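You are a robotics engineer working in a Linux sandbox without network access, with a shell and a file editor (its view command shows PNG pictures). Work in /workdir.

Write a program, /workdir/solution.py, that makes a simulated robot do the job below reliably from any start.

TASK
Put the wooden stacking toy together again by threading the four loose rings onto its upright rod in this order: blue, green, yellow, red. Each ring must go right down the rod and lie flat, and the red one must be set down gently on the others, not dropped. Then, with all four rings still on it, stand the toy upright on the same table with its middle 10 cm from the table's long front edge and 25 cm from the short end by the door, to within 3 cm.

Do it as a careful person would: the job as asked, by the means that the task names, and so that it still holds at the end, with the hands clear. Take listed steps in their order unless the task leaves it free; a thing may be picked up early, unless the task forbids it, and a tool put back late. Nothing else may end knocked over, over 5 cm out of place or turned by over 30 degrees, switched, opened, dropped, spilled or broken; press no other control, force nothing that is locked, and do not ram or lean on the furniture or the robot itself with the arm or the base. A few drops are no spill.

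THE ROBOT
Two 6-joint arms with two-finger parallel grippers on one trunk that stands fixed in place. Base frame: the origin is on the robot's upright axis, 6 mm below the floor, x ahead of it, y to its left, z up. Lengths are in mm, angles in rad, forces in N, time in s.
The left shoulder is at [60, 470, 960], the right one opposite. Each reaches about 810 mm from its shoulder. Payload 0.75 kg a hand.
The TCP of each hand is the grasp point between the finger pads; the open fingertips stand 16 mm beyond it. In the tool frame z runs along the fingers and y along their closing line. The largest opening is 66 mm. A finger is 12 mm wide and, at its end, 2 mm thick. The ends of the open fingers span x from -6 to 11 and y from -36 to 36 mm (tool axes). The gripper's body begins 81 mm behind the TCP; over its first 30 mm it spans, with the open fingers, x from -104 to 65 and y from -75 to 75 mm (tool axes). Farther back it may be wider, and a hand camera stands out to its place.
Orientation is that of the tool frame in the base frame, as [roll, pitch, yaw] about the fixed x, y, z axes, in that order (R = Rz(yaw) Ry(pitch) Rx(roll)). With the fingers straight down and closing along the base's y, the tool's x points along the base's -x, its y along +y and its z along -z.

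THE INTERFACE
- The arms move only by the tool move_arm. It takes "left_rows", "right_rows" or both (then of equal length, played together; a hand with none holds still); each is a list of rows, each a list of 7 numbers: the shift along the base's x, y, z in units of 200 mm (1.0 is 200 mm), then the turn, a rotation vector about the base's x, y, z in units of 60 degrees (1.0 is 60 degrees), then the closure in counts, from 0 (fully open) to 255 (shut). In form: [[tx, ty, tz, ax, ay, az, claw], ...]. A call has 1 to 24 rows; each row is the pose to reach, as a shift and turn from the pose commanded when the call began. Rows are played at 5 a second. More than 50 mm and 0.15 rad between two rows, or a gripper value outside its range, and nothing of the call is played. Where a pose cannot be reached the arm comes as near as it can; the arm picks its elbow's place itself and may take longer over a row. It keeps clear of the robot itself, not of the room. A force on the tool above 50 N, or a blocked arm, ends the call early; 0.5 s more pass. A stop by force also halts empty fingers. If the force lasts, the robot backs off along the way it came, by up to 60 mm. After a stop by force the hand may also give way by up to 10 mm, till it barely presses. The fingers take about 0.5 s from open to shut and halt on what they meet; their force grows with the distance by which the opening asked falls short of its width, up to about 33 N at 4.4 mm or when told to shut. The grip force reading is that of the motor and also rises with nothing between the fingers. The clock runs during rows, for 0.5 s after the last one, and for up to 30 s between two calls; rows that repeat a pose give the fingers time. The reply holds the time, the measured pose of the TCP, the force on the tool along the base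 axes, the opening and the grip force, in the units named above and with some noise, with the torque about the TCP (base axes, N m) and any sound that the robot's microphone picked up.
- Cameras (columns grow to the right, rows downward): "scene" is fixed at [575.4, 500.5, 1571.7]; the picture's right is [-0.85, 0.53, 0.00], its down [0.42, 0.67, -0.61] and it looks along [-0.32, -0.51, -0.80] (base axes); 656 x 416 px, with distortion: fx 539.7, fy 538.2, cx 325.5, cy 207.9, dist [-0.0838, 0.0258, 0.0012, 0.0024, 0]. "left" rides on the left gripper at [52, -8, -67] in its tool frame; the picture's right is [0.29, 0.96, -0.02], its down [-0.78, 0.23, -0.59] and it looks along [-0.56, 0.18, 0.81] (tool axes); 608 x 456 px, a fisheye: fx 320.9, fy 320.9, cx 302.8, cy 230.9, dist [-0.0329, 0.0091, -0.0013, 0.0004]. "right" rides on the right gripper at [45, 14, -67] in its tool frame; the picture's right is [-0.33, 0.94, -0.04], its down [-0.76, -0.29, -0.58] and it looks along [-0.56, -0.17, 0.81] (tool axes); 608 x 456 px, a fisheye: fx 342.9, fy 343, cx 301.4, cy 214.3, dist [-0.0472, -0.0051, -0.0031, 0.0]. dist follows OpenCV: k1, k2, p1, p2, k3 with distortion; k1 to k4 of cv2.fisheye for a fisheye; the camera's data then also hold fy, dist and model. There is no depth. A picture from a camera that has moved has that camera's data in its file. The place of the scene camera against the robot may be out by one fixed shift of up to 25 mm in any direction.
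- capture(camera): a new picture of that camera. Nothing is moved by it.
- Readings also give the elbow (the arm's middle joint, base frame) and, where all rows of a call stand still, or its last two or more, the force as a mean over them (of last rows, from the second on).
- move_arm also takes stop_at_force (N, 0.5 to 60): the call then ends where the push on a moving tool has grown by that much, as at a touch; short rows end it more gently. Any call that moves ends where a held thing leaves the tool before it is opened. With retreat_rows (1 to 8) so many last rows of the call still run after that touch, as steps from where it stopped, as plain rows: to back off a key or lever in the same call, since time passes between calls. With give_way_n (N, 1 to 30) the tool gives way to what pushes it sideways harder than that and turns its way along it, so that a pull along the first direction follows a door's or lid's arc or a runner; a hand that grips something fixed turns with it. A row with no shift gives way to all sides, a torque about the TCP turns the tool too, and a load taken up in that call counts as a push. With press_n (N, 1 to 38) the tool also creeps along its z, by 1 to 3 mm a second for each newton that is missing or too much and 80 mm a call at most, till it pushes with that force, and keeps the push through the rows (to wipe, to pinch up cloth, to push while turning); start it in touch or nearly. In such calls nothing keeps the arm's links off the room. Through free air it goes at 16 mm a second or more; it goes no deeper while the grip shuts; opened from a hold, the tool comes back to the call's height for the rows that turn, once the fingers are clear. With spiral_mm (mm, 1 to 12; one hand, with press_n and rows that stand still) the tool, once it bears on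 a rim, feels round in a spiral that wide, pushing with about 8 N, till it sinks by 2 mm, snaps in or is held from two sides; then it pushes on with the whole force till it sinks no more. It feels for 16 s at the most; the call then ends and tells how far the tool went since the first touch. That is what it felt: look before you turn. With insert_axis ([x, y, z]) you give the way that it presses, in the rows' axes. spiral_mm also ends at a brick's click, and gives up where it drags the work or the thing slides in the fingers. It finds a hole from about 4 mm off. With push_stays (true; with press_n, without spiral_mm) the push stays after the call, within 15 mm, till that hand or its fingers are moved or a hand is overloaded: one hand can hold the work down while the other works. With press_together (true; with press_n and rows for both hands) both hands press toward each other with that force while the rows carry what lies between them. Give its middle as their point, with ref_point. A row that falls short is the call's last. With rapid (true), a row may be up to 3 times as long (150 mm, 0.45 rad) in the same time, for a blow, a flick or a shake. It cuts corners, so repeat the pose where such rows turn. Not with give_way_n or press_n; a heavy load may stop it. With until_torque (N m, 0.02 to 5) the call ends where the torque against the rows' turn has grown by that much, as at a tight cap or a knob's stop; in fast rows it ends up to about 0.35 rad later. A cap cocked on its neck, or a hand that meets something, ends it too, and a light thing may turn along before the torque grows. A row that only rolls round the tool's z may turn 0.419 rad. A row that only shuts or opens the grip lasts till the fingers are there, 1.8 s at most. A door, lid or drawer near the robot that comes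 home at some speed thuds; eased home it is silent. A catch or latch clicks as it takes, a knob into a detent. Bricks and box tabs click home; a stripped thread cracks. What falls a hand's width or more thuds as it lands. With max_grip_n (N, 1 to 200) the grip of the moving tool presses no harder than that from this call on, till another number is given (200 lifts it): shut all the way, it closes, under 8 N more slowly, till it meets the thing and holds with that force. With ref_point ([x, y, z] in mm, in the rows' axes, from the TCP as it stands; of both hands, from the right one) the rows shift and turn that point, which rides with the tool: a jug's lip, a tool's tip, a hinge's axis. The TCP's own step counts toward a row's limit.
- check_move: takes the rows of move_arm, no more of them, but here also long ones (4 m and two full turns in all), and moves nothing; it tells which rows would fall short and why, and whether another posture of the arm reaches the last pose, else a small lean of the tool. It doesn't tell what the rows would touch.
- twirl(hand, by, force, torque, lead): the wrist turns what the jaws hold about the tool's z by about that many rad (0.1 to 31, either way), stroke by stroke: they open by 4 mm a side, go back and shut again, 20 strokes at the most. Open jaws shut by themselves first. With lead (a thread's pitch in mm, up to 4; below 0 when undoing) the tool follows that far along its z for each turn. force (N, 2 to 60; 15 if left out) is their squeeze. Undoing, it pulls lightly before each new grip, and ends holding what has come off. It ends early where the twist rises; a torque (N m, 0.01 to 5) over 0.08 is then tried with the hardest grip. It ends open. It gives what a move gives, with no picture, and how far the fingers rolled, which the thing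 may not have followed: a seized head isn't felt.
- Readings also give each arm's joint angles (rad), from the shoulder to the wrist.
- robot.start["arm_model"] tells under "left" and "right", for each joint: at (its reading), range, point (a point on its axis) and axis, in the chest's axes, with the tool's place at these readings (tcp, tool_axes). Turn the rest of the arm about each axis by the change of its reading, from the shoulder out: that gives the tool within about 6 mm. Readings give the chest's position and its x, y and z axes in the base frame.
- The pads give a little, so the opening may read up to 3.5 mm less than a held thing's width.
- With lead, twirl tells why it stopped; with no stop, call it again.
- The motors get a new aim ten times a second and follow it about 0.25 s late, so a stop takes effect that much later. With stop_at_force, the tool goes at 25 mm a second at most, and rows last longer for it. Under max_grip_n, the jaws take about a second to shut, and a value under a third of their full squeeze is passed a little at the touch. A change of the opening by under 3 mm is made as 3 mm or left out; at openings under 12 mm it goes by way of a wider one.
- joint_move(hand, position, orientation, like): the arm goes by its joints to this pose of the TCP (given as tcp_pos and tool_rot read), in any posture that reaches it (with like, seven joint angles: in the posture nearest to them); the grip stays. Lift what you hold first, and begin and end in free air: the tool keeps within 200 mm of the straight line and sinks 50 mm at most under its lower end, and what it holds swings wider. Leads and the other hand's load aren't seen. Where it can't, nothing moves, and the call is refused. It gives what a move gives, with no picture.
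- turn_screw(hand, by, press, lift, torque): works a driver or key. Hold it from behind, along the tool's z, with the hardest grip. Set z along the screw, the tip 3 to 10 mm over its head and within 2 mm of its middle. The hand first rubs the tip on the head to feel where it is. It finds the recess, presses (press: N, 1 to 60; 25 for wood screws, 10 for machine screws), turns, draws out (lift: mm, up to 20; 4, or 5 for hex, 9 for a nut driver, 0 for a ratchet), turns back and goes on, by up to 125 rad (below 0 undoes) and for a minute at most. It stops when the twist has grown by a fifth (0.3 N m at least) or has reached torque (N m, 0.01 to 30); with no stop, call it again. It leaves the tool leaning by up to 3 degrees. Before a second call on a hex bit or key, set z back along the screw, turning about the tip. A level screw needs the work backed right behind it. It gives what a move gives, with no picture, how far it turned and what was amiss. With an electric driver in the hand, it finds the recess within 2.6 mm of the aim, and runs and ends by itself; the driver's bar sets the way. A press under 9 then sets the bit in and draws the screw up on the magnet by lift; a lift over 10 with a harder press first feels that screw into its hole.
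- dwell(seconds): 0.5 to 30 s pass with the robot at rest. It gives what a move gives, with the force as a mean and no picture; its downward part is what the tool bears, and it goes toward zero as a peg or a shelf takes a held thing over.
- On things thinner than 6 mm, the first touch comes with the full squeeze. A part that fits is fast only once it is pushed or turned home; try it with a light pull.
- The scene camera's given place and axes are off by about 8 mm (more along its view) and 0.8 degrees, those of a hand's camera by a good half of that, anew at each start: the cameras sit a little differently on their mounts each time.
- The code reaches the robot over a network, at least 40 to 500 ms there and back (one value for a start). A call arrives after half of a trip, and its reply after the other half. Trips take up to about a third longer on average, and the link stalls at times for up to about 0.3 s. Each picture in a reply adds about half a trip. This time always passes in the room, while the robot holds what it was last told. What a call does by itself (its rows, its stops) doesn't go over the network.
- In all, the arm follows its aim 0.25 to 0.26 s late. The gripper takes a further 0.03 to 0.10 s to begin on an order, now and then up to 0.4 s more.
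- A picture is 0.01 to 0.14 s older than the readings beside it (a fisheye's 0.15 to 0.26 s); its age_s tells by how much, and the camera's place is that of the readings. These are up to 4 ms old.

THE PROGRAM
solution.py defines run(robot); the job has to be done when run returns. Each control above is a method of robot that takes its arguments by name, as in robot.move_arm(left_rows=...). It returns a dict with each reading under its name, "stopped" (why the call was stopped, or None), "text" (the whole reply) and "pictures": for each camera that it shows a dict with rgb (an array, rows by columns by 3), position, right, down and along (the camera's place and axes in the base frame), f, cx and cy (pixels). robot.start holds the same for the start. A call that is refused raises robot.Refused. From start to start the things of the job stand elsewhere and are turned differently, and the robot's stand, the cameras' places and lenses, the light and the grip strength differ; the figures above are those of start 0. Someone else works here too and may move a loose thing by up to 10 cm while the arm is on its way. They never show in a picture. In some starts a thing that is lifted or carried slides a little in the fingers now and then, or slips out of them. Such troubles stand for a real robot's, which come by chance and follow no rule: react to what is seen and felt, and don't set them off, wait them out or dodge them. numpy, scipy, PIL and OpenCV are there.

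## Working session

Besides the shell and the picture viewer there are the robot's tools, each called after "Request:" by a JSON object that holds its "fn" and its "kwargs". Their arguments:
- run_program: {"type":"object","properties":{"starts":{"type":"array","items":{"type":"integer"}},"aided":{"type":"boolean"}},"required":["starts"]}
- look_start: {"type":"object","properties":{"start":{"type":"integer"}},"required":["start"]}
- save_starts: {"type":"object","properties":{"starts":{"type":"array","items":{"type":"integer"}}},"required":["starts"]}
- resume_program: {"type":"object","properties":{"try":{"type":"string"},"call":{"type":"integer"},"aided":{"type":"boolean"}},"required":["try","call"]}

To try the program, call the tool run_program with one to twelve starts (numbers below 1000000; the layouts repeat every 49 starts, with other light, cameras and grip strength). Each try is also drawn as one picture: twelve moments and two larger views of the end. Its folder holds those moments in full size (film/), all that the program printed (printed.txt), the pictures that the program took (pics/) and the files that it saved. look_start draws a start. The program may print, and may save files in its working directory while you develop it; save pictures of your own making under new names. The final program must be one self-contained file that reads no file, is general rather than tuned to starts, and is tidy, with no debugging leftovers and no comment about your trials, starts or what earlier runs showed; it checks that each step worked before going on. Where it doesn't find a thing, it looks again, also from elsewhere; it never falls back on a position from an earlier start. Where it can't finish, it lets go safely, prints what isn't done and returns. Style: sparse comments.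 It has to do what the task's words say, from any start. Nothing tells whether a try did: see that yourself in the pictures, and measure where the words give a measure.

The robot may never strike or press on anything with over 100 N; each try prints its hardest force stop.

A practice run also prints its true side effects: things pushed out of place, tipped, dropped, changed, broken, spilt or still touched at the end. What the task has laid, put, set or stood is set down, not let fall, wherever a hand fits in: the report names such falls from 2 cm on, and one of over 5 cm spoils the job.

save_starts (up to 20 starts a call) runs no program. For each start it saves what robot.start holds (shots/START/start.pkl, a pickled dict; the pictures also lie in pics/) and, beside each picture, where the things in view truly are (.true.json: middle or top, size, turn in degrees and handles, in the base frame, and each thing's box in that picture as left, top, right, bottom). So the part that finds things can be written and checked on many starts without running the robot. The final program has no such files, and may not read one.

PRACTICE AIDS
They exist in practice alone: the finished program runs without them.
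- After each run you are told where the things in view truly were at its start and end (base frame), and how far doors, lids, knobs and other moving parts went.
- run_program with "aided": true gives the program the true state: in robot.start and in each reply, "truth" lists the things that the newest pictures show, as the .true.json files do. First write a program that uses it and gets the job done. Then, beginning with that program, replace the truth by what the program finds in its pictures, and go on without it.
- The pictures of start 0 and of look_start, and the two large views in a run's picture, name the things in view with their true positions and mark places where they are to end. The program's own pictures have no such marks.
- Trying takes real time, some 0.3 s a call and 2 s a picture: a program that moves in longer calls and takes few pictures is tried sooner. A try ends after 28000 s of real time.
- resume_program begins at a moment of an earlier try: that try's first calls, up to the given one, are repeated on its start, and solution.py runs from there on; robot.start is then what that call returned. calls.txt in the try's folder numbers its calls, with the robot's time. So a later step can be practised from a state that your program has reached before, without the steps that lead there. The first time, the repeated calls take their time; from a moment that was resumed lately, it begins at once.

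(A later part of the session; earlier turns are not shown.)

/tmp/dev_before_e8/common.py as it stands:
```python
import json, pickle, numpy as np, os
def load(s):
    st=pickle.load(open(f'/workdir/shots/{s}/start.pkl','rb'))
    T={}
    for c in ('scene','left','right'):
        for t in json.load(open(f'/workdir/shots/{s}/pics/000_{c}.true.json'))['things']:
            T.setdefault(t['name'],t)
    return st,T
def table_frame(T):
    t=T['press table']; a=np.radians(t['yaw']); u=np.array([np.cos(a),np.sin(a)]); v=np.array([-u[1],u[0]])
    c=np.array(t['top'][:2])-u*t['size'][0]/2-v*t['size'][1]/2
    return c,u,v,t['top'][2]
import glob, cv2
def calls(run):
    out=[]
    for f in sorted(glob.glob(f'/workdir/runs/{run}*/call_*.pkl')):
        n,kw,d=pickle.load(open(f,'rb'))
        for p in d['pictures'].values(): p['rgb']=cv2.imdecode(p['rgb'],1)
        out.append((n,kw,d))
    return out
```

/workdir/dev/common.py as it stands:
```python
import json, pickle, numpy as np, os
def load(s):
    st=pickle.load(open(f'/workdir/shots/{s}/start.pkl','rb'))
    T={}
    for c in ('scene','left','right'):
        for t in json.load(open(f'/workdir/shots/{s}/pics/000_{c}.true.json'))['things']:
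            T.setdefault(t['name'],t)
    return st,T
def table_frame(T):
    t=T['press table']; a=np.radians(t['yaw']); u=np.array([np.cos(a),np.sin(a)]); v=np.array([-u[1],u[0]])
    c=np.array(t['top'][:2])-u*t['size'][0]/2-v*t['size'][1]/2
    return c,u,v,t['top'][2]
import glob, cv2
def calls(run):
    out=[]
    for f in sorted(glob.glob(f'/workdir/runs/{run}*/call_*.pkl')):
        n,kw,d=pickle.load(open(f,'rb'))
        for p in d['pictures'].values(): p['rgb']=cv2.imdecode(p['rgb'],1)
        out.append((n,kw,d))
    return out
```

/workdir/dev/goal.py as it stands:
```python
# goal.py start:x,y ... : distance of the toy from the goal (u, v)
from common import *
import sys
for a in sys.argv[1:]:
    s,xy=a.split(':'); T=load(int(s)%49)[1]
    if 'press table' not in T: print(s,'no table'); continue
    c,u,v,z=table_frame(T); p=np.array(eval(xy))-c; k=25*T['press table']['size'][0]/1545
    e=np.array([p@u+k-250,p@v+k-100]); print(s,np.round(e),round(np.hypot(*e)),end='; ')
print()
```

Request:
{"fn": "run_program", "kwargs": {"starts": [136,137,138,139,140,141,142,143,144,145,146,147]}}

```text
start 136: the program ran to its end; ended at 392 s after 206 calls; force stops 0; side effects: none; picture: runs/036_start136/film.png
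truly, at the start (base frame, mm): blue ring middle [460.0, -1.0, 778.0], turned 140.0 degrees; stacking rings middle [381.0, 95.0, 836.0], turned 140.0 degrees; green ring middle [540.0, -75.0, 778.0], turned 140.0 degrees; yellow ring middle [623.0, -154.0, 778.0], turned 51.0 degrees; red ring middle [565.0, 50.0, 778.0], turned 40.0 degrees; press table top [1149.0, -177.0, 767.0], turned -40.0 degrees
truly, at the end (base frame, mm): blue ring middle [534.0, -11.0, 791.0], turned 143.0 degrees; stacking rings middle [532.0, -10.0, 836.0], turned 143.0 degrees; green ring middle [534.0, -10.0, 813.0], turned 158.0 degrees; yellow ring middle [534.0, -10.0, 835.0], turned 57.0 degrees; red ring middle [534.0, -11.0, 857.0], turned 33.0 degrees; press table top [1149.0, -177.0, 767.0], turned -40.0 degrees
truly, parts that move: heat press platen turns from 0 (shut) to 50 (open) degrees: 49.9 at the start, 49.9 to 49.9 on the way, 49.9 at the end; heat press power switch turns from 0 (shut) to 48 (open) degrees: -0 at the start, -0 to -0 on the way, -0 at the end
Done: all four rings are on the toy, and it stands at its place.

start 137: the program ran to its end; ended at 263 s after 147 calls; force stops 0; side effects: none; picture: runs/036_start137/film.png
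truly, at the start (base frame, mm): blue ring middle [328.0, 120.0, 746.0], turned 137.0 degrees; stacking rings middle [256.0, 218.0, 801.0], turned 147.0 degrees; green ring middle [401.0, 45.0, 746.0], turned 137.0 degrees; yellow ring middle [478.0, -29.0, 746.0], turned -34.0 degrees; red ring middle [424.0, 167.0, 746.0], turned -145.0 degrees; press table top [976.0, -82.0, 736.0], turned -43.0 degrees; heat press platen middle [634.0, 352.0, 1001.0], turned to 49.9 degrees (shut 0.0, open 50.0); heat press power switch middle [622.0, 104.0, 813.0], turned to -0.0 degrees (shut 0.0, open 48.0)
truly, at the end (base frame, mm): blue ring middle [406.0, 104.0, 759.0], turned 103.0 degrees; stacking rings middle [407.0, 104.0, 801.0], turned 153.0 degrees; green ring middle [408.0, 103.0, 779.0], turned 142.0 degrees; yellow ring middle [406.0, 103.0, 800.0], turned -30.0 degrees; red ring middle [407.0, 104.0, 821.0], turned -153.0 degrees; press table top [976.0, -82.0, 736.0], turned -43.0 degrees; heat press platen middle [634.0, 352.0, 1001.0], turned to 49.9 degrees (shut 0.0, open 50.0)
truly, parts that move: heat press platen turns from 0 (shut) to 50 (open) degrees: 49.9 at the start, 49.9 to 49.9 on the way, 49.9 at the end; heat press power switch turns from 0 (shut) to 48 (open) degrees: -0 at the start, -0 to -0 on the way, -0 at the end; dial turns from 0 (shut) to 355 (open) degrees: 0 at the start, 0 to 0 on the way, 0 at the end
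Done: all four rings are on the toy, and it stands at its place.

start 138: the program ran to its end; ended at 311 s after 179 calls; force stops 0; side effects: none; picture: runs/036_start138/film.png
truly, at the start (base frame, mm): blue ring middle [378.0, 140.0, 761.0], turned 140.0 degrees; stacking rings middle [293.0, 237.0, 817.0], turned 146.0 degrees; green ring middle [456.0, 68.0, 761.0], turned 140.0 degrees; yellow ring middle [535.0, -28.0, 761.0], turned 159.0 degrees; red ring middle [495.0, 175.0, 761.0], turned 20.0 degrees; press table top [1047.0, -33.0, 751.0], turned -40.0 degrees; heat press platen middle [678.0, 390.0, 1019.0], turned to 49.9 degrees (shut 0.0, open 50.0); heat press middle [683.0, 358.0, 829.0], turned -40.0 degrees; heat press power switch middle [678.0, 139.0, 829.0], turned to -0.0 degrees (shut 0.0, open 48.0)
truly, at the end (base frame, mm): blue ring middle [452.0, 130.0, 774.0], turned 143.0 degrees; stacking rings middle [453.0, 131.0, 817.0], turned 148.0 degrees; green ring middle [450.0, 130.0, 795.0], turned 148.0 degrees; yellow ring middle [452.0, 128.0, 816.0], turned 171.0 degrees; red ring middle [454.0, 129.0, 837.0], turned 14.0 degrees; press table top [1047.0, -33.0, 751.0], turned -40.0 degrees; heat press platen middle [678.0, 390.0, 1019.0], turned to 49.9 degrees (shut 0.0, open 50.0)
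truly, parts that move: heat press platen turns from 0 (shut) to 50 (open) degrees: 49.9 at the start, 49.9 to 49.9 on the way, 49.9 at the end; heat press power switch turns from 0 (shut) to 48 (open) degrees: -0 at the start, -0 to -0 on the way, -0 at the end; dial turns from 0 (shut) to 355 (open) degrees: 0 at the start, 0 to 0 on the way, 0 at the end
Done: all four rings are on the toy, and it stands at its place.

start 139: the program ran to its end; ended at 254 s after 155 calls; force stops 0; side effects: none; picture: runs/036_start139/film.png
truly, at the start (base frame, mm): blue ring middle [392.0, -212.0, 749.0], turned 90.0 degrees; stacking rings middle [409.0, -82.0, 806.0], turned 102.0 degrees; green ring middle [387.0, -320.0, 749.0], turned 90.0 degrees; yellow ring middle [423.0, -429.0, 749.0], turned -101.0 degrees; red ring middle [505.0, -265.0, 749.0], turned -113.0 degrees; heat press power switch middle [595.0, -445.0, 818.0], turned to -0.0 degrees (shut 0.0, open 48.0); taped coaster middle [441.0, -549.0, 740.0], turned 109.0 degrees; heat press platen middle [789.0, -279.0, 1012.0], turned to 49.9 degrees (shut 0.0, open 50.0)
truly, at the end (base frame, mm): blue ring middle [431.0, -272.0, 762.0], turned 73.0 degrees; stacking rings middle [433.0, -272.0, 806.0], turned 80.0 degrees; green ring middle [433.0, -270.0, 784.0], turned 81.0 degrees; yellow ring middle [432.0, -270.0, 805.0], turned -77.0 degrees; red ring middle [433.0, -274.0, 827.0], turned -110.0 degrees; taped coaster middle [441.0, -549.0, 740.0], turned 109.0 degrees; heat press power switch middle [595.0, -445.0, 818.0], turned to -0.0 degrees (shut 0.0, open 48.0); wrapped mug middle [441.0, -688.0, 786.0], turned -134.0 degrees
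truly, parts that move: heat press power switch turns from 0 (shut) to 48 (open) degrees: -0 at the start, -0 to -0 on the way, -0 at the end; heat press platen turns from 0 (shut) to 50 (open) degrees: 49.9 at the start, 49.9 to 49.9 on the way, 49.9 at the end
Trying again: the green ring has moved.
Done: all four rings are on the toy, and it stands at its place.

start 140: the program ran to its end; ended at 347 s after 171 calls; force stops 0; side effects: none; picture: runs/036_start140/film.png
truly, at the start (base frame, mm): blue ring middle [385.0, 180.0, 790.0], turned 139.0 degrees; stacking rings middle [298.0, 277.0, 848.0], turned 131.0 degrees; green ring middle [464.0, 105.0, 790.0], turned 139.0 degrees; yellow ring middle [587.0, 27.0, 790.0], turned 144.0 degrees; red ring middle [504.0, 220.0, 790.0], turned -169.0 degrees; heat press platen middle [697.0, 437.0, 1059.0], turned to 49.9 degrees (shut 0.0, open 50.0)
truly, at the end (base frame, mm): blue ring middle [455.0, 175.0, 804.0], turned 146.0 degrees; stacking rings middle [456.0, 175.0, 848.0], turned 134.0 degrees; green ring middle [456.0, 174.0, 826.0], turned 145.0 degrees; yellow ring middle [458.0, 175.0, 848.0], turned 147.0 degrees; red ring middle [459.0, 176.0, 870.0], turned -175.0 degrees; press table top [1071.0, -3.0, 779.0], turned -41.0 degrees; heat press platen middle [697.0, 437.0, 1059.0], turned to 49.9 degrees (shut 0.0, open 50.0)
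truly, parts that move: heat press platen turns from 0 (shut) to 50 (open) degrees: 49.9 at the start, 49.9 to 49.9 on the way, 49.9 at the end; heat press power switch turns from 0 (shut) to 48 (open) degrees: -0 at the start, -0 to -0 on the way, -0 at the end
Done: all four rings are on the toy, and it stands at its place.

start 141: the program ran to its end; ended at 342 s after 191 calls; force stops 0; side effects: none; picture: runs/036_start141/film.png
truly, at the start (base frame, mm): blue ring middle [433.0, -27.0, 781.0], turned 129.0 degrees; stacking rings middle [365.0, 94.0, 839.0], turned 110.0 degrees; green ring middle [498.0, -116.0, 781.0], turned 129.0 degrees; yellow ring middle [595.0, -221.0, 781.0], turned -165.0 degrees; red ring middle [556.0, 2.0, 781.0], turned 78.0 degrees; press table top [1079.0, -332.0, 771.0], turned -51.0 degrees
truly, at the end (base frame, mm): blue ring middle [499.0, -44.0, 795.0], turned 130.0 degrees; stacking rings middle [497.0, -45.0, 839.0], turned 111.0 degrees; green ring middle [497.0, -44.0, 817.0], turned 125.0 degrees; yellow ring middle [499.0, -46.0, 839.0], turned -138.0 degrees; red ring middle [497.0, -48.0, 861.0], turned 72.0 degrees; press table top [1079.0, -332.0, 771.0], turned -51.0 degrees
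truly, parts that move: heat press platen turns from 0 (shut) to 50 (open) degrees: 49.9 at the start, 49.9 to 49.9 on the way, 49.9 at the end; heat press power switch turns from 0 (shut) to 48 (open) degrees: -0 at the start, -0 to -0 on the way, -0 at the end; mug press left jaw slides from 0 (shut) to 9 (open) mm: 0 at the start, 0 to 0 on the way, 0 at the end; dial turns from 0 (shut) to 355 (open) degrees: 0 at the start, 0 to 0 on the way, 0 at the end
Trying again: the green ring has moved.
Done: all four rings are on the toy, and it stands at its place.

start 142: the program ran to its end; ended at 347 s after 175 calls; force stops 0; side effects: none; picture: runs/036_start142/film.png
truly, at the start (base frame, mm): blue ring middle [392.0, 124.0, 749.0], turned 141.0 degrees; stacking rings middle [314.0, 217.0, 805.0], turned 141.0 degrees; green ring middle [470.0, 54.0, 749.0], turned 141.0 degrees; yellow ring middle [583.0, 5.0, 749.0], turned -151.0 degrees; red ring middle [511.0, 186.0, 749.0], turned -81.0 degrees; press table top [1053.0, -36.0, 739.0], turned -39.0 degrees; heat press platen middle [683.0, 374.0, 1005.0], turned to 49.9 degrees (shut 0.0, open 50.0); heat press power switch middle [687.0, 126.0, 817.0], turned to -0.0 degrees (shut 0.0, open 48.0)
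truly, at the end (base frame, mm): blue ring middle [472.0, 113.0, 762.0], turned 144.0 degrees; stacking rings middle [471.0, 115.0, 805.0], turned 144.0 degrees; green ring middle [473.0, 114.0, 783.0], turned 144.0 degrees; yellow ring middle [471.0, 112.0, 804.0], turned -176.0 degrees; red ring middle [472.0, 113.0, 825.0], turned -91.0 degrees; press table top [1053.0, -36.0, 739.0], turned -39.0 degrees; heat press platen middle [683.0, 374.0, 1005.0], turned to 49.9 degrees (shut 0.0, open 50.0)
truly, parts that move: heat press platen turns from 0 (shut) to 50 (open) degrees: 49.9 at the start, 49.9 to 49.9 on the way, 49.9 at the end; heat press power switch turns from 0 (shut) to 48 (open) degrees: -0 at the start, -0 to -0 on the way, -0 at the end; dial turns from 0 (shut) to 355 (open) degrees: 0 at the start, 0 to 0 on the way, 0 at the end; mug press left jaw slides from 0 (shut) to 8 (open) mm: 0 at the start, 0 to 0 on the way, 0 at the end
Done: all four rings are on the toy, and it stands at its place.

start 143: the program ran to its end; ended at 338 s after 188 calls; force stops 0; side effects: none; picture: runs/036_start143/film.png
truly, at the start (base frame, mm): blue ring middle [395.0, 80.0, 750.0], turned 131.0 degrees; stacking rings middle [327.0, 187.0, 807.0], turned 113.0 degrees; green ring middle [461.0, -3.0, 750.0], turned 131.0 degrees; yellow ring middle [557.0, -71.0, 750.0], turned 142.0 degrees; red ring middle [527.0, 104.0, 750.0], turned 5.0 degrees; press table top [1028.0, -188.0, 739.0], turned -49.0 degrees
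truly, at the end (base frame, mm): blue ring middle [469.0, 58.0, 763.0], turned 132.0 degrees; stacking rings middle [470.0, 58.0, 807.0], turned 103.0 degrees; green ring middle [469.0, 57.0, 784.0], turned 132.0 degrees; yellow ring middle [471.0, 56.0, 806.0], turned 164.0 degrees; red ring middle [471.0, 59.0, 827.0], turned -2.0 degrees; press table top [1028.0, -188.0, 739.0], turned -49.0 degrees
truly, parts that move: heat press platen turns from 0 (shut) to 50 (open) degrees: 49.9 at the start, 49.9 to 49.9 on the way, 49.9 at the end; heat press power switch turns from 0 (shut) to 48 (open) degrees: -0 at the start, -0 to -0 on the way, -0 at the end; dial turns from 0 (shut) to 355 (open) degrees: 0 at the start, 0 to 0 on the way, 0 at the end
Done: all four rings are on the toy, and it stands at its place.

start 144: the program ran to its end; ended at 339 s after 187 calls; force stops 0; side effects: none; picture: runs/036_start144/film.png
truly, at the start (base frame, mm): blue ring middle [400.0, 103.0, 759.0], turned 129.0 degrees; stacking rings middle [331.0, 212.0, 816.0], turned 116.0 degrees; green ring middle [463.0, 16.0, 759.0], turned 129.0 degrees; yellow ring middle [575.0, -60.0, 759.0], turned 137.0 degrees; red ring middle [514.0, 148.0, 759.0], turned 177.0 degrees; press table top [1034.0, -193.0, 749.0], turned -51.0 degrees
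truly, at the end (base frame, mm): blue ring middle [469.0, 81.0, 772.0], turned 133.0 degrees; stacking rings middle [470.0, 80.0, 816.0], turned 117.0 degrees; green ring middle [471.0, 78.0, 794.0], turned 134.0 degrees; yellow ring middle [472.0, 77.0, 815.0], turned 154.0 degrees; red ring middle [473.0, 78.0, 837.0], turned 174.0 degrees; press table top [1034.0, -193.0, 749.0], turned -51.0 degrees
truly, parts that move: heat press power switch turns from 0 (shut) to 48 (open) degrees: -0 at the start, -0 to -0 on the way, -0 at the end; heat press platen turns from 0 (shut) to 50 (open) degrees: 49.9 at the start, 49.9 to 49.9 on the way, 49.9 at the end; mug press left jaw slides from 0 (shut) to 8 (open) mm: 0 at the start, 0 to 0 on the way, 0 at the end
Trying again: the red ring has moved.
Done: all four rings are on the toy, and it stands at its place.

start 145: the program ran to its end; ended at 358 s after 180 calls; force stops 0; side effects: none; picture: runs/036_start145/film.png
truly, at the start (base frame, mm): blue ring middle [388.0, 92.0, 762.0], turned 133.0 degrees; stacking rings middle [298.0, 186.0, 820.0], turned -50.0 degrees; green ring middle [459.0, 10.0, 762.0], turned 133.0 degrees; yellow ring middle [559.0, -47.0, 762.0], turned -131.0 degrees; red ring middle [518.0, 109.0, 762.0], turned 33.0 degrees; press table top [1047.0, -158.0, 751.0], turned -47.0 degrees; heat press platen middle [724.0, 315.0, 1029.0], turned to 49.9 degrees (shut 0.0, open 50.0)
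truly, at the end (base frame, mm): blue ring middle [461.0, 73.0, 775.0], turned 137.0 degrees; stacking rings middle [459.0, 74.0, 820.0], turned -45.0 degrees; green ring middle [460.0, 74.0, 797.0], turned 137.0 degrees; yellow ring middle [459.0, 74.0, 819.0], turned -111.0 degrees; red ring middle [460.0, 73.0, 841.0], turned 26.0 degrees; press table top [1047.0, -158.0, 751.0], turned -47.0 degrees
truly, parts that move: heat press platen turns from 0 (shut) to 50 (open) degrees: 49.9 at the start, 49.9 to 49.9 on the way, 49.9 at the end; heat press power switch turns from 0 (shut) to 48 (open) degrees: -0 at the start, -0 to -0 on the way, -0 at the end; dial turns from 0 (shut) to 355 (open) degrees: 0 at the start, 0 to 0 on the way, 0 at the end
Done: all four rings are on the toy, and it stands at its place.

start 146: the program ran to its end; ended at 385 s after 212 calls; force stops 0; side effects: none; picture: runs/036_start146/film.png
truly, at the start (base frame, mm): blue ring middle [444.0, 27.0, 772.0], turned 128.0 degrees; stacking rings middle [382.0, 140.0, 830.0], turned 118.0 degrees; green ring middle [506.0, -61.0, 772.0], turned 128.0 degrees; yellow ring middle [583.0, -167.0, 772.0], turned 52.0 degrees; red ring middle [572.0, 60.0, 772.0], turned 132.0 degrees; press table top [1082.0, -271.0, 761.0], turned -52.0 degrees
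truly, at the end (base frame, mm): blue ring middle [513.0, 1.0, 785.0], turned 129.0 degrees; stacking rings middle [512.0, 0.0, 830.0], turned 117.0 degrees; green ring middle [514.0, 1.0, 807.0], turned 135.0 degrees; yellow ring middle [513.0, -3.0, 829.0], turned 76.0 degrees; red ring middle [514.0, -2.0, 851.0], turned 132.0 degrees; press table top [1082.0, -271.0, 761.0], turned -52.0 degrees
truly, parts that move: heat press platen turns from 0 (shut) to 50 (open) degrees: 49.9 at the start, 49.9 to 49.9 on the way, 49.9 at the end; heat press power switch turns from 0 (shut) to 48 (open) degrees: -0 at the start, -0 to -0 on the way, -0 at the end
Trying again: the red ring has moved.
Done: all four rings are on the toy, and it stands at its place.

start 147: the program ran to its end; ended at 360 s after 178 calls; force stops 0; side effects: none; picture: runs/036_start147/film.png
truly, at the start (base frame, mm): blue ring middle [384.0, 110.0, 747.0], turned 131.0 degrees; stacking rings middle [311.0, 217.0, 802.0], turned 127.0 degrees; green ring middle [448.0, 28.0, 747.0], turned 131.0 degrees; yellow ring middle [536.0, -61.0, 747.0], turned 153.0 degrees; red ring middle [491.0, 146.0, 747.0], turned -38.0 degrees; press table top [1004.0, -162.0, 737.0], turned -49.0 degrees
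truly, at the end (base frame, mm): blue ring middle [464.0, 86.0, 760.0], turned 136.0 degrees; stacking rings middle [463.0, 84.0, 802.0], turned 129.0 degrees; green ring middle [464.0, 83.0, 781.0], turned 137.0 degrees; yellow ring middle [464.0, 84.0, 802.0], turned 170.0 degrees; red ring middle [465.0, 85.0, 822.0], turned -45.0 degrees; press table top [1004.0, -162.0, 737.0], turned -49.0 degrees
truly, parts that move: heat press platen turns from 0 (shut) to 50 (open) degrees: 49.9 at the start, 49.9 to 49.9 on the way, 49.9 at the end; heat press power switch turns from 0 (shut) to 48 (open) degrees: -0 at the start, -0 to -0 on the way, -0 at the end
Done: all four rings are on the toy, and it stands at its place.
```

```bash
cd /workdir/dev; python3 goal.py 136:532,-10 137:407,104 138:453,131 139:433,-272 140:456,175 141:497,-45 142:471,115 143:470,58 144:470,80 145:459,74 146:512,0 147:463,84
python3 - <<'E'
from common import *
kx,ky=11.750,4.968
for s,toy,top,yaw in ((140,(456,175),(1071,-3),-41),):
    h=load(s%49)[1]['stacking rings']['size'][2]; L,Wd=kx*h,ky*h
    a=np.radians(yaw); u=np.array([np.cos(a),np.sin(a)]); v=np.array([-u[1],u[0]])
    p=np.array(toy)-(np.array(top)-u*L/2-v*Wd/2); k=25*L/1545
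    e=np.array([p@u+k-250,p@v+k-100]); print(s,e.round(),round(np.hypot(*e)))
E
```

```text
136 [ 7. -1.] 7; 137 [ 9. -4.] 10; 138 [ 5. -2.] 5; 139 no table
140 no table
141 [ 5. -6.] 8; 142 [ 6. -2.] 6; 143 [ 7. -3.] 8; 144 [ 6. -2.] 6; 145 [10. -7.] 12; 146 [ 10. -10.] 14; 147 [7. 2.] 7; 
140 [ 6. -0.] 6
```

View /workdir/runs/036_start139/film.png

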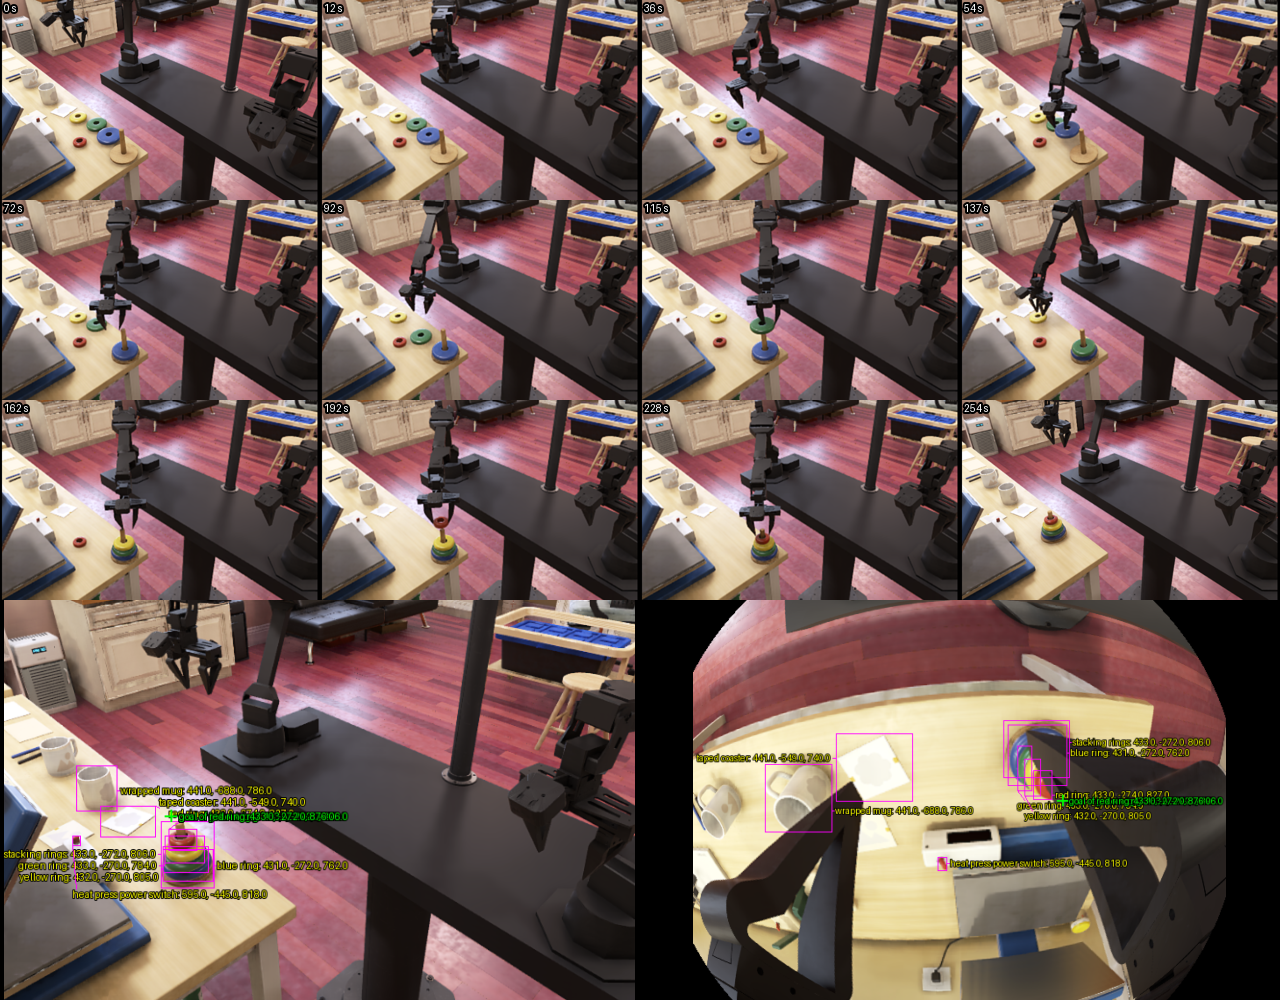

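```bash
cd /workdir/dev && python3 - <<'E'
from common import *
rows=[]
for s in range(49):
    T=load(s)[1]
    if 'press table' in T and 'stacking rings' in T:
        c,u,v,z=table_frame(T); k=25*T['press table']['size'][0]/1545; h=T['stacking rings']['size'][2]
        p=np.array(T['blue ring']['middle'][:2])-c
        rows.append(((p@u+k)/h,(p@v+k)/h,T['blue ring']['yaw']-T['press table']['yaw']))
r=np.array(rows); print(r.mean(0),r.std(0)*[135,135,1])
T=load(41)[1]; h=T['stacking rings']['size'][2]; a=np.radians(T['blue ring']['yaw']-180); u=np.array([np.cos(a),np.sin(a)]); v=np.array([-u[1],u[0]])
p=np.array([433,-272])-np.array([392,-212]); print('139 via blue ring', p@u+r[:,0].mean()*h, p@v+r[:,1].mean()*h)
im=cv2.imread('/workdir/runs/036_start139/film/11_254s.png'); print(im.shape)
cv2.imwrite('c139.png',cv2.resize(im[60:416,0:340],None,fx=3,fy=3,interpolation=cv2.INTER_CUBIC))
E
ls ../runs/036_start139/pics | head -5
```

```text
000_left.json
000_left.png
000_right.json
000_right.png
000_scene.jsonTraceback (most recent call last):
  File "<stdin>", line 7, in <module>
KeyError: 'middle'
```

View /workdir/dev/c139.png

```text
The path /workdir/dev/c139.png does not exist. Please provide a valid path.
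```

Request:
{"fn": "run_program", "kwargs": {"starts": [148,149,150,151,152,153,154,155,156,157,158,159]}}

```text
start 148: the program ran to its end; ended at 306 s after 178 calls; force stops 0; side effects: none; picture: runs/037_start148/film.png
truly, at the start (base frame, mm): blue ring middle [384.0, 90.0, 763.0], turned 135.0 degrees; stacking rings middle [282.0, 187.0, 821.0], turned -145.0 degrees; green ring middle [456.0, 9.0, 763.0], turned 135.0 degrees; yellow ring middle [572.0, -66.0, 763.0], turned -33.0 degrees; red ring middle [509.0, 119.0, 763.0], turned -21.0 degrees; press table top [1048.0, -147.0, 752.0], turned -45.0 degrees; heat press platen middle [713.0, 318.0, 1030.0], turned to 49.9 degrees (shut 0.0, open 50.0)
truly, at the end (base frame, mm): blue ring middle [455.0, 69.0, 776.0], turned 140.0 degrees; stacking rings middle [454.0, 71.0, 821.0], turned -139.0 degrees; green ring middle [455.0, 69.0, 798.0], turned 138.0 degrees; yellow ring middle [455.0, 70.0, 820.0], turned -15.0 degrees; red ring middle [456.0, 71.0, 842.0], turned -28.0 degrees; press table top [1048.0, -147.0, 752.0], turned -45.0 degrees
truly, parts that move: heat press platen turns from 0 (shut) to 50 (open) degrees: 49.9 at the start, 49.9 to 49.9 on the way, 49.9 at the end; heat press power switch turns from 0 (shut) to 48 (open) degrees: -0 at the start, -0 to -0 on the way, -0 at the end; mug press left jaw slides from 0 (shut) to 9 (open) mm: 0 at the start, 0 to 0 on the way, 0 at the end
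Done: all four rings are on the toy, and it stands at its place.

start 149: the program ran to its end; ended at 260 s after 142 calls; force stops 0; side effects: none; picture: runs/037_start149/film.png
truly, at the start (base frame, mm): blue ring middle [330.0, 139.0, 736.0], turned 138.0 degrees; stacking rings middle [257.0, 237.0, 792.0], turned 132.0 degrees; green ring middle [404.0, 66.0, 736.0], turned 138.0 degrees; yellow ring middle [511.0, 14.0, 736.0], turned 124.0 degrees; red ring middle [448.0, 173.0, 736.0], turned -159.0 degrees; heat press platen middle [635.0, 383.0, 993.0], turned to 49.9 degrees (shut 0.0, open 50.0); heat press middle [639.0, 351.0, 804.0], turned -42.0 degrees
truly, at the end (base frame, mm): blue ring middle [410.0, 122.0, 749.0], turned 145.0 degrees; stacking rings middle [411.0, 123.0, 792.0], turned 136.0 degrees; green ring middle [413.0, 121.0, 770.0], turned 142.0 degrees; yellow ring middle [413.0, 122.0, 791.0], turned 127.0 degrees; red ring middle [411.0, 121.0, 812.0], turned -167.0 degrees; press table top [984.0, -43.0, 726.0], turned -42.0 degrees; heat press platen middle [635.0, 383.0, 993.0], turned to 49.9 degrees (shut 0.0, open 50.0)
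truly, parts that move: heat press platen turns from 0 (shut) to 50 (open) degrees: 49.9 at the start, 49.9 to 49.9 on the way, 49.9 at the end; heat press power switch turns from 0 (shut) to 48 (open) degrees: -0 at the start, -0 to -0 on the way, -0 at the end
Done: all four rings are on the toy, and it stands at its place.

start 150: the program ran to its end; ended at 260 s after 147 calls; force stops 0; side effects: none; picture: runs/037_start150/film.png
truly, at the start (base frame, mm): blue ring middle [391.0, 129.0, 760.0], turned 134.0 degrees; stacking rings middle [309.0, 227.0, 817.0], turned 43.0 degrees; green ring middle [463.0, 48.0, 760.0], turned 134.0 degrees; yellow ring middle [531.0, -24.0, 760.0], turned 148.0 degrees; red ring middle [522.0, 149.0, 760.0], turned 156.0 degrees; heat press platen middle [717.0, 352.0, 1022.0], turned to 49.9 degrees (shut 0.0, open 50.0)
truly, at the end (base frame, mm): blue ring middle [466.0, 111.0, 773.0], turned 138.0 degrees; stacking rings middle [464.0, 112.0, 817.0], turned 46.0 degrees; green ring middle [463.0, 111.0, 794.0], turned 137.0 degrees; yellow ring middle [464.0, 110.0, 816.0], turned 168.0 degrees; red ring middle [467.0, 112.0, 837.0], turned 149.0 degrees; press table top [1049.0, -111.0, 749.0], turned -46.0 degrees
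truly, parts that move: heat press platen turns from 0 (shut) to 50 (open) degrees: 49.9 at the start, 49.9 to 49.9 on the way, 49.9 at the end; heat press power switch turns from 0 (shut) to 48 (open) degrees: -0 at the start, -0 to -0 on the way, -0 at the end
Done: all four rings are on the toy, and it stands at its place.

start 151: the program ran to its end; ended at 368 s after 208 calls; force stops 0; side effects: none; picture: runs/037_start151/film.png
truly, at the start (base frame, mm): blue ring middle [422.0, 90.0, 751.0], turned 135.0 degrees; stacking rings middle [349.0, 191.0, 807.0], turned 146.0 degrees; green ring middle [492.0, 13.0, 751.0], turned 135.0 degrees; yellow ring middle [588.0, -84.0, 751.0], turned 50.0 degrees; red ring middle [520.0, 128.0, 751.0], turned 47.0 degrees; press table top [1061.0, -129.0, 741.0], turned -45.0 degrees
truly, at the end (base frame, mm): blue ring middle [500.0, 72.0, 764.0], turned 138.0 degrees; stacking rings middle [499.0, 71.0, 807.0], turned 145.0 degrees; green ring middle [499.0, 69.0, 785.0], turned 137.0 degrees; yellow ring middle [499.0, 70.0, 806.0], turned 64.0 degrees; red ring middle [499.0, 71.0, 827.0], turned 39.0 degrees; press table top [1061.0, -129.0, 741.0], turned -45.0 degrees
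truly, parts that move: heat press platen turns from 0 (shut) to 50 (open) degrees: 49.9 at the start, 49.9 to 49.9 on the way, 49.9 at the end; heat press power switch turns from 0 (shut) to 48 (open) degrees: -0 at the start, -0 to -0 on the way, -0 at the end; mug press left jaw slides from 0 (shut) to 8 (open) mm: 0 at the start, 0 to 0 on the way, 0 at the end
Trying again: the yellow ring is not under the hand.
Done: all four rings are on the toy, and it stands at its place.

start 152: the program ran to its end; ended at 301 s after 176 calls; force stops 0; side effects: none; picture: runs/037_start152/film.png
truly, at the start (base frame, mm): blue ring middle [409.0, 82.0, 734.0], turned 136.0 degrees; stacking rings middle [332.0, 184.0, 789.0], turned 145.0 degrees; green ring middle [480.0, 5.0, 734.0], turned 136.0 degrees; yellow ring middle [560.0, -66.0, 734.0], turned 120.0 degrees; red ring middle [538.0, 116.0, 734.0], turned 178.0 degrees; press table top [1056.0, -133.0, 724.0], turned -44.0 degrees; heat press platen middle [725.0, 309.0, 988.0], turned to 49.9 degrees (shut 0.0, open 50.0); heat press power switch middle [707.0, 63.0, 801.0], turned to -0.0 degrees (shut 0.0, open 48.0)
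truly, at the end (base frame, mm): blue ring middle [484.0, 64.0, 747.0], turned 138.0 degrees; stacking rings middle [485.0, 65.0, 789.0], turned 148.0 degrees; green ring middle [486.0, 63.0, 768.0], turned 141.0 degrees; yellow ring middle [484.0, 67.0, 788.0], turned 122.0 degrees; red ring middle [486.0, 64.0, 809.0], turned 171.0 degrees; press table top [1056.0, -133.0, 724.0], turned -44.0 degrees
truly, parts that move: heat press platen turns from 0 (shut) to 50 (open) degrees: 49.9 at the start, 49.9 to 49.9 on the way, 49.9 at the end; heat press power switch turns from 0 (shut) to 48 (open) degrees: -0 at the start, -0 to -0 on the way, -0 at the end
Done: all four rings are on the toy, and it stands at its place.

start 153: the program ran to its end; ended at 253 s after 145 calls; force stops 0; side effects: none; picture: runs/037_start153/film.png
truly, at the start (base frame, mm): blue ring middle [389.0, 182.0, 755.0], turned 140.0 degrees; stacking rings middle [325.0, 288.0, 811.0], turned 138.0 degrees; green ring middle [485.0, 122.0, 755.0], turned -131.0 degrees; yellow ring middle [564.0, 23.0, 755.0], turned 131.0 degrees; red ring middle [493.0, 238.0, 755.0], turned -119.0 degrees; heat press platen middle [683.0, 436.0, 1013.0], turned to 49.9 degrees (shut 0.0, open 50.0)
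truly, at the end (base frame, mm): blue ring middle [471.0, 169.0, 768.0], turned 148.0 degrees; stacking rings middle [472.0, 168.0, 811.0], turned 142.0 degrees; green ring middle [473.0, 168.0, 789.0], turned -124.0 degrees; yellow ring middle [473.0, 168.0, 810.0], turned 139.0 degrees; red ring middle [473.0, 169.0, 831.0], turned -122.0 degrees; press table top [1046.0, 24.0, 744.0], turned -40.0 degrees; heat press platen middle [683.0, 436.0, 1013.0], turned to 49.9 degrees (shut 0.0, open 50.0)
truly, parts that move: heat press platen turns from 0 (shut) to 50 (open) degrees: 49.9 at the start, 49.9 to 49.9 on the way, 49.9 at the end; heat press power switch turns from 0 (shut) to 48 (open) degrees: -0 at the start, -0 to -0 on the way, -0 at the end
Done: all four rings are on the toy, and it stands at its place.

start 154: the program ran to its end; ended at 325 s after 178 calls; force stops 0; side effects: none; picture: runs/037_start154/film.png
truly, at the start (base frame, mm): blue ring middle [380.0, 43.0, 755.0], turned 131.0 degrees; stacking rings middle [299.0, 146.0, 811.0], turned 21.0 degrees; green ring middle [446.0, -41.0, 755.0], turned 131.0 degrees; yellow ring middle [530.0, -106.0, 755.0], turned -35.0 degrees; red ring middle [489.0, 77.0, 755.0], turned -6.0 degrees; press table top [1012.0, -231.0, 744.0], turned -49.0 degrees; heat press platen middle [716.0, 243.0, 1012.0], turned to 49.9 degrees (shut 0.0, open 50.0)
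truly, at the end (base frame, mm): blue ring middle [456.0, 22.0, 768.0], turned 132.0 degrees; stacking rings middle [458.0, 23.0, 811.0], turned 26.0 degrees; green ring middle [455.0, 22.0, 789.0], turned 133.0 degrees; yellow ring middle [456.0, 22.0, 810.0], turned -13.0 degrees; red ring middle [457.0, 21.0, 831.0], turned -13.0 degrees; press table top [1012.0, -231.0, 744.0], turned -49.0 degrees
truly, parts that move: heat press platen turns from 0 (shut) to 50 (open) degrees: 49.9 at the start, 49.9 to 49.9 on the way, 49.9 at the end; heat press power switch turns from 0 (shut) to 48 (open) degrees: -0 at the start, -0 to -0 on the way, -0 at the end
Done: all four rings are on the toy, and it stands at its place.

start 155: the program ran to its end; ended at 287 s after 148 calls; force stops 0; side effects: none; picture: runs/037_start155/film.png
truly, at the start (base frame, mm): blue ring middle [345.0, 118.0, 725.0], turned 133.0 degrees; stacking rings middle [287.0, 220.0, 780.0], turned 125.0 degrees; green ring middle [412.0, 39.0, 725.0], turned 133.0 degrees; yellow ring middle [498.0, -27.0, 725.0], turned 43.0 degrees; red ring middle [446.0, 160.0, 725.0], turned -7.0 degrees; press table top [973.0, -119.0, 714.0], turned -47.0 degrees; heat press platen middle [667.0, 331.0, 980.0], turned to 49.9 degrees (shut 0.0, open 50.0); heat press power switch middle [638.0, 85.0, 792.0], turned to -0.0 degrees (shut 0.0, open 48.0); taped coaster middle [617.0, -113.0, 716.0], turned 93.0 degrees
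truly, at the end (base frame, mm): blue ring middle [424.0, 97.0, 737.0], turned 137.0 degrees; stacking rings middle [424.0, 97.0, 780.0], turned 128.0 degrees; green ring middle [423.0, 95.0, 758.0], turned 136.0 degrees; yellow ring middle [424.0, 94.0, 779.0], turned 64.0 degrees; red ring middle [424.0, 97.0, 800.0], turned -12.0 degrees; press table top [973.0, -119.0, 714.0], turned -47.0 degrees; heat press platen middle [667.0, 331.0, 980.0], turned to 49.9 degrees (shut 0.0, open 50.0)
truly, parts that move: heat press platen turns from 0 (shut) to 50 (open) degrees: 49.9 at the start, 49.9 to 49.9 on the way, 49.9 at the end; heat press power switch turns from 0 (shut) to 48 (open) degrees: -0 at the start, -0 to -0 on the way, -0 at the end; dial turns from 0 (shut) to 355 (open) degrees: 0 at the start, 0 to 0 on the way, 0 at the end
Done: all four rings are on the toy, and it stands at its place.

start 156: the program ran to its end; ended at 283 s after 150 calls; force stops 0; side effects: none; picture: runs/037_start156/film.png
truly, at the start (base frame, mm): blue ring middle [363.0, -196.0, 776.0], turned 95.0 degrees; stacking rings middle [372.0, -45.0, 835.0], turned -97.0 degrees; green ring middle [367.0, -307.0, 776.0], turned 95.0 degrees; yellow ring middle [428.0, -427.0, 776.0], turned 135.0 degrees; red ring middle [479.0, -258.0, 776.0], turned 110.0 degrees
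truly, at the end (base frame, mm): blue ring middle [401.0, -244.0, 790.0], turned 86.0 degrees; stacking rings middle [401.0, -246.0, 835.0], turned -116.0 degrees; green ring middle [400.0, -246.0, 812.0], turned 90.0 degrees; yellow ring middle [400.0, -245.0, 834.0], turned 164.0 degrees; red ring middle [401.0, -246.0, 856.0], turned 116.0 degrees; press table top [736.0, -818.0, 765.0], turned -85.0 degrees; taped coaster middle [428.0, -598.0, 767.0], turned 96.0 degrees; heat press power switch middle [591.0, -418.0, 848.0], turned to -0.0 degrees (shut 0.0, open 48.0)
truly, parts that move: heat press power switch turns from 0 (shut) to 48 (open) degrees: -0 at the start, -0 to -0 on the way, -0 at the end; heat press platen turns from 0 (shut) to 50 (open) degrees: 49.9 at the start, 49.9 to 49.9 on the way, 49.9 at the end
Trying again: the green ring has moved.
Done: all four rings are on the toy, and it stands at its place.

start 157: the program ran to its end; ended at 323 s after 188 calls; force stops 0; side effects: none; picture: runs/037_start157/film.png
truly, at the start (base frame, mm): blue ring middle [357.0, 106.0, 740.0], turned 131.0 degrees; stacking rings middle [287.0, 214.0, 795.0], turned 124.0 degrees; green ring middle [423.0, 23.0, 740.0], turned 131.0 degrees; yellow ring middle [516.0, -67.0, 740.0], turned -67.0 degrees; red ring middle [471.0, 147.0, 740.0], turned 120.0 degrees; press table top [991.0, -165.0, 729.0], turned -49.0 degrees; heat press platen middle [691.0, 308.0, 998.0], turned to 49.9 degrees (shut 0.0, open 50.0); heat press power switch middle [653.0, 60.0, 808.0], turned to -0.0 degrees (shut 0.0, open 48.0)
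truly, at the end (base frame, mm): blue ring middle [427.0, 87.0, 752.0], turned 133.0 degrees; stacking rings middle [427.0, 88.0, 795.0], turned 125.0 degrees; green ring middle [426.0, 86.0, 774.0], turned 132.0 degrees; yellow ring middle [425.0, 89.0, 795.0], turned 26.0 degrees; red ring middle [426.0, 87.0, 816.0], turned 112.0 degrees; press table top [991.0, -165.0, 729.0], turned -49.0 degrees
truly, parts that move: heat press platen turns from 0 (shut) to 50 (open) degrees: 49.9 at the start, 49.9 to 49.9 on the way, 49.9 at the end; heat press power switch turns from 0 (shut) to 48 (open) degrees: -0 at the start, -0 to -0 on the way, -0 at the end
Trying again: the blue ring has moved.
Done: all four rings are on the toy, and it stands at its place.

start 158: the program ran to its end; ended at 266 s after 151 calls; force stops 0; side effects: none; picture: runs/037_start158/film.png
truly, at the start (base frame, mm): blue ring middle [369.0, 170.0, 750.0], turned 137.0 degrees; stacking rings middle [299.0, 267.0, 805.0], turned 128.0 degrees; green ring middle [440.0, 97.0, 750.0], turned 137.0 degrees; yellow ring middle [520.0, 14.0, 750.0], turned 69.0 degrees; red ring middle [496.0, 198.0, 750.0], turned 73.0 degrees; press table top [1010.0, -20.0, 740.0], turned -43.0 degrees; heat press platen middle [679.0, 408.0, 1004.0], turned to 49.9 degrees (shut 0.0, open 50.0)
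truly, at the end (base frame, mm): blue ring middle [448.0, 151.0, 763.0], turned 141.0 degrees; stacking rings middle [448.0, 151.0, 805.0], turned 123.0 degrees; green ring middle [447.0, 152.0, 784.0], turned 140.0 degrees; yellow ring middle [449.0, 149.0, 804.0], turned 73.0 degrees; red ring middle [449.0, 150.0, 825.0], turned 67.0 degrees; press table top [1010.0, -20.0, 740.0], turned -43.0 degrees; heat press platen middle [679.0, 408.0, 1004.0], turned to 49.9 degrees (shut 0.0, open 50.0)
truly, parts that move: heat press platen turns from 0 (shut) to 50 (open) degrees: 49.9 at the start, 49.9 to 49.9 on the way, 49.9 at the end; heat press power switch turns from 0 (shut) to 48 (open) degrees: -0 at the start, -0 to -0 on the way, -0 at the end
Done: all four rings are on the toy, and it stands at its place.

start 159: the program ran to its end; ended at 252 s after 146 calls; force stops 0; side effects: none; picture: runs/037_start159/film.png
truly, at the start (base frame, mm): blue ring middle [352.0, 104.0, 744.0], turned 137.0 degrees; stacking rings middle [264.0, 214.0, 799.0], turned -119.0 degrees; green ring middle [423.0, 29.0, 744.0], turned 137.0 degrees; yellow ring middle [505.0, -44.0, 744.0], turned 43.0 degrees; red ring middle [479.0, 135.0, 744.0], turned 124.0 degrees; press table top [998.0, -94.0, 733.0], turned -43.0 degrees; heat press platen middle [665.0, 340.0, 999.0], turned to 49.9 degrees (shut 0.0, open 50.0); heat press power switch middle [650.0, 92.0, 811.0], turned to -0.0 degrees (shut 0.0, open 48.0)
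truly, at the end (base frame, mm): blue ring middle [433.0, 89.0, 756.0], turned 138.0 degrees; stacking rings middle [432.0, 87.0, 799.0], turned -116.0 degrees; green ring middle [433.0, 88.0, 777.0], turned 139.0 degrees; yellow ring middle [433.0, 85.0, 798.0], turned 59.0 degrees; red ring middle [434.0, 86.0, 819.0], turned 115.0 degrees; press table top [998.0, -94.0, 733.0], turned -43.0 degrees; heat press platen middle [665.0, 340.0, 999.0], turned to 49.9 degrees (shut 0.0, open 50.0)
truly, parts that move: heat press platen turns from 0 (shut) to 50 (open) degrees: 49.9 at the start, 49.9 to 49.9 on the way, 49.9 at the end; heat press power switch turns from 0 (shut) to 48 (open) degrees: -0 at the start, -0 to -0 on the way, -0 at the end
Done: all four rings are on the toy, and it stands at its place.
```

```bash
cd /workdir/dev; python3 goal.py 148:454,71 149:411,123 150:464,112 151:499,71 152:485,65 153:472,168 154:458,23 155:424,97 156:401,-246 157:427,88 158:448,151 159:432,87
python3 - <<'E'
from common import *
print(load(1)[1]['blue ring'])
rows=[]
for s in range(49):
    T=load(s)[1]
    if 'press table' in T and 'stacking rings' in T:
        c,u,v,z=table_frame(T); k=25*T['press table']['size'][0]/1545; h=T['stacking rings']['size'][2]
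        b=T['blue ring']; key=[q for q in ('middle','centre','center','top','pos') if q in b][0]
        p=np.array(b[key][:2])-c
        rows.append(((p@u+k)/h,(p@v+k)/h,b['yaw']-T['press table']['yaw']))
r=np.array(rows); print(r.mean(0),r.std(0)*[135,135,1])
T=load(41)[1]; h=T['stacking rings']['size'][2]; a=np.radians(T['blue ring']['yaw']-180); u=np.array([np.cos(a),np.sin(a)]); v=np.array([-u[1],u[0]])
p=np.array([433,-272])-np.array([392,-212]); print('139 via blue ring', p@u+r[:,0].mean()*h, p@v+r[:,1].mean()*h)
E
cd /workdir; md5sum solution.py runs/03[4-7]_*/solution.py | awk '{print $1}' | sort | uniq -c; cat runs/03[4-7]_*/printed.txt | sort | uniq -c
```

```text
148 [ 7. -1.] 7; 149 [11. -6.] 13; 150 [10. -8.] 13; 151 [ 6. -5.] 8; 152 [4. 0.] 4; 153 [12. -7.] 14; 154 [6. 3.] 7; 155 [ 6. -4.] 7; 156 [ 5. -7.] 8; 157 [ 3. -5.] 6; 158 [ 4. -4.] 6; 159 [5. 2.] 6; 
{'name': 'blue ring', 'centre': [384.0, 90.0, 763.0], 'size': [110.0, 104.0, 22.0], 'yaw': 135.0, 'tilt': 0, 'foot_top_z': [752.0, 774.0], 'box': [293, 235, 352, 288]}
[  1.43282918   0.41649902 180.        ] [2.70821047 3.33908865 0.        ]
139 via blue ring 253.43193979943723 97.22736806907999
     49 a255a313b46ef166a31ef22f27db104c
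     48 Done: all four rings are on the toy, and it stands at its place.
      2 Trying again: the blue ring has moved.
      5 Trying again: the green ring has moved.
      1 Trying again: the green ring is not under the hand.
      2 Trying again: the red ring has moved.
      2 Trying again: the yellow ring has moved.
      1 Trying again: the yellow ring is not under the hand.
```

View /workdir/runs/037_start151/film.png

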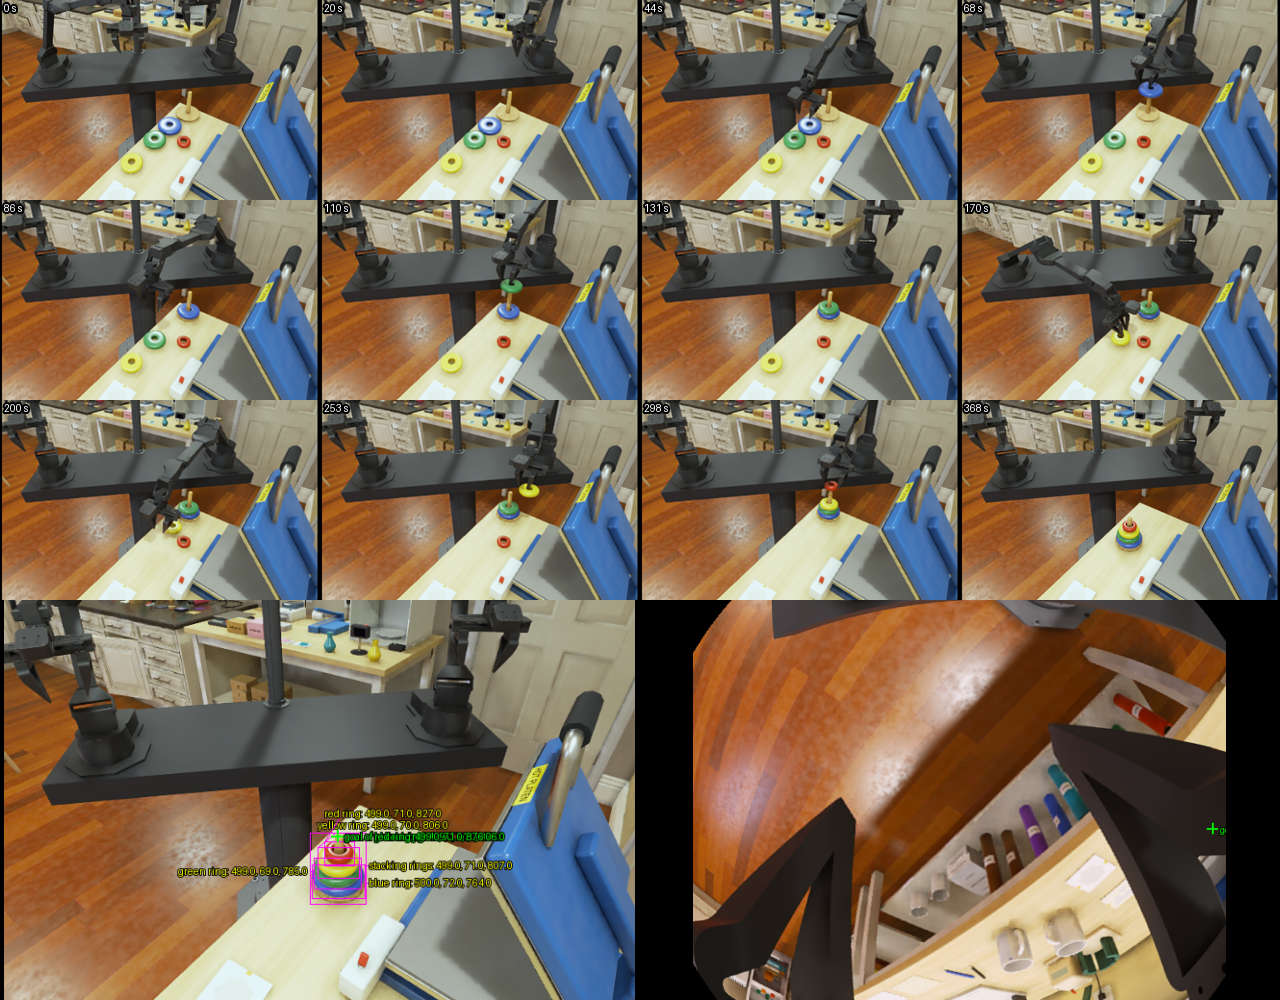

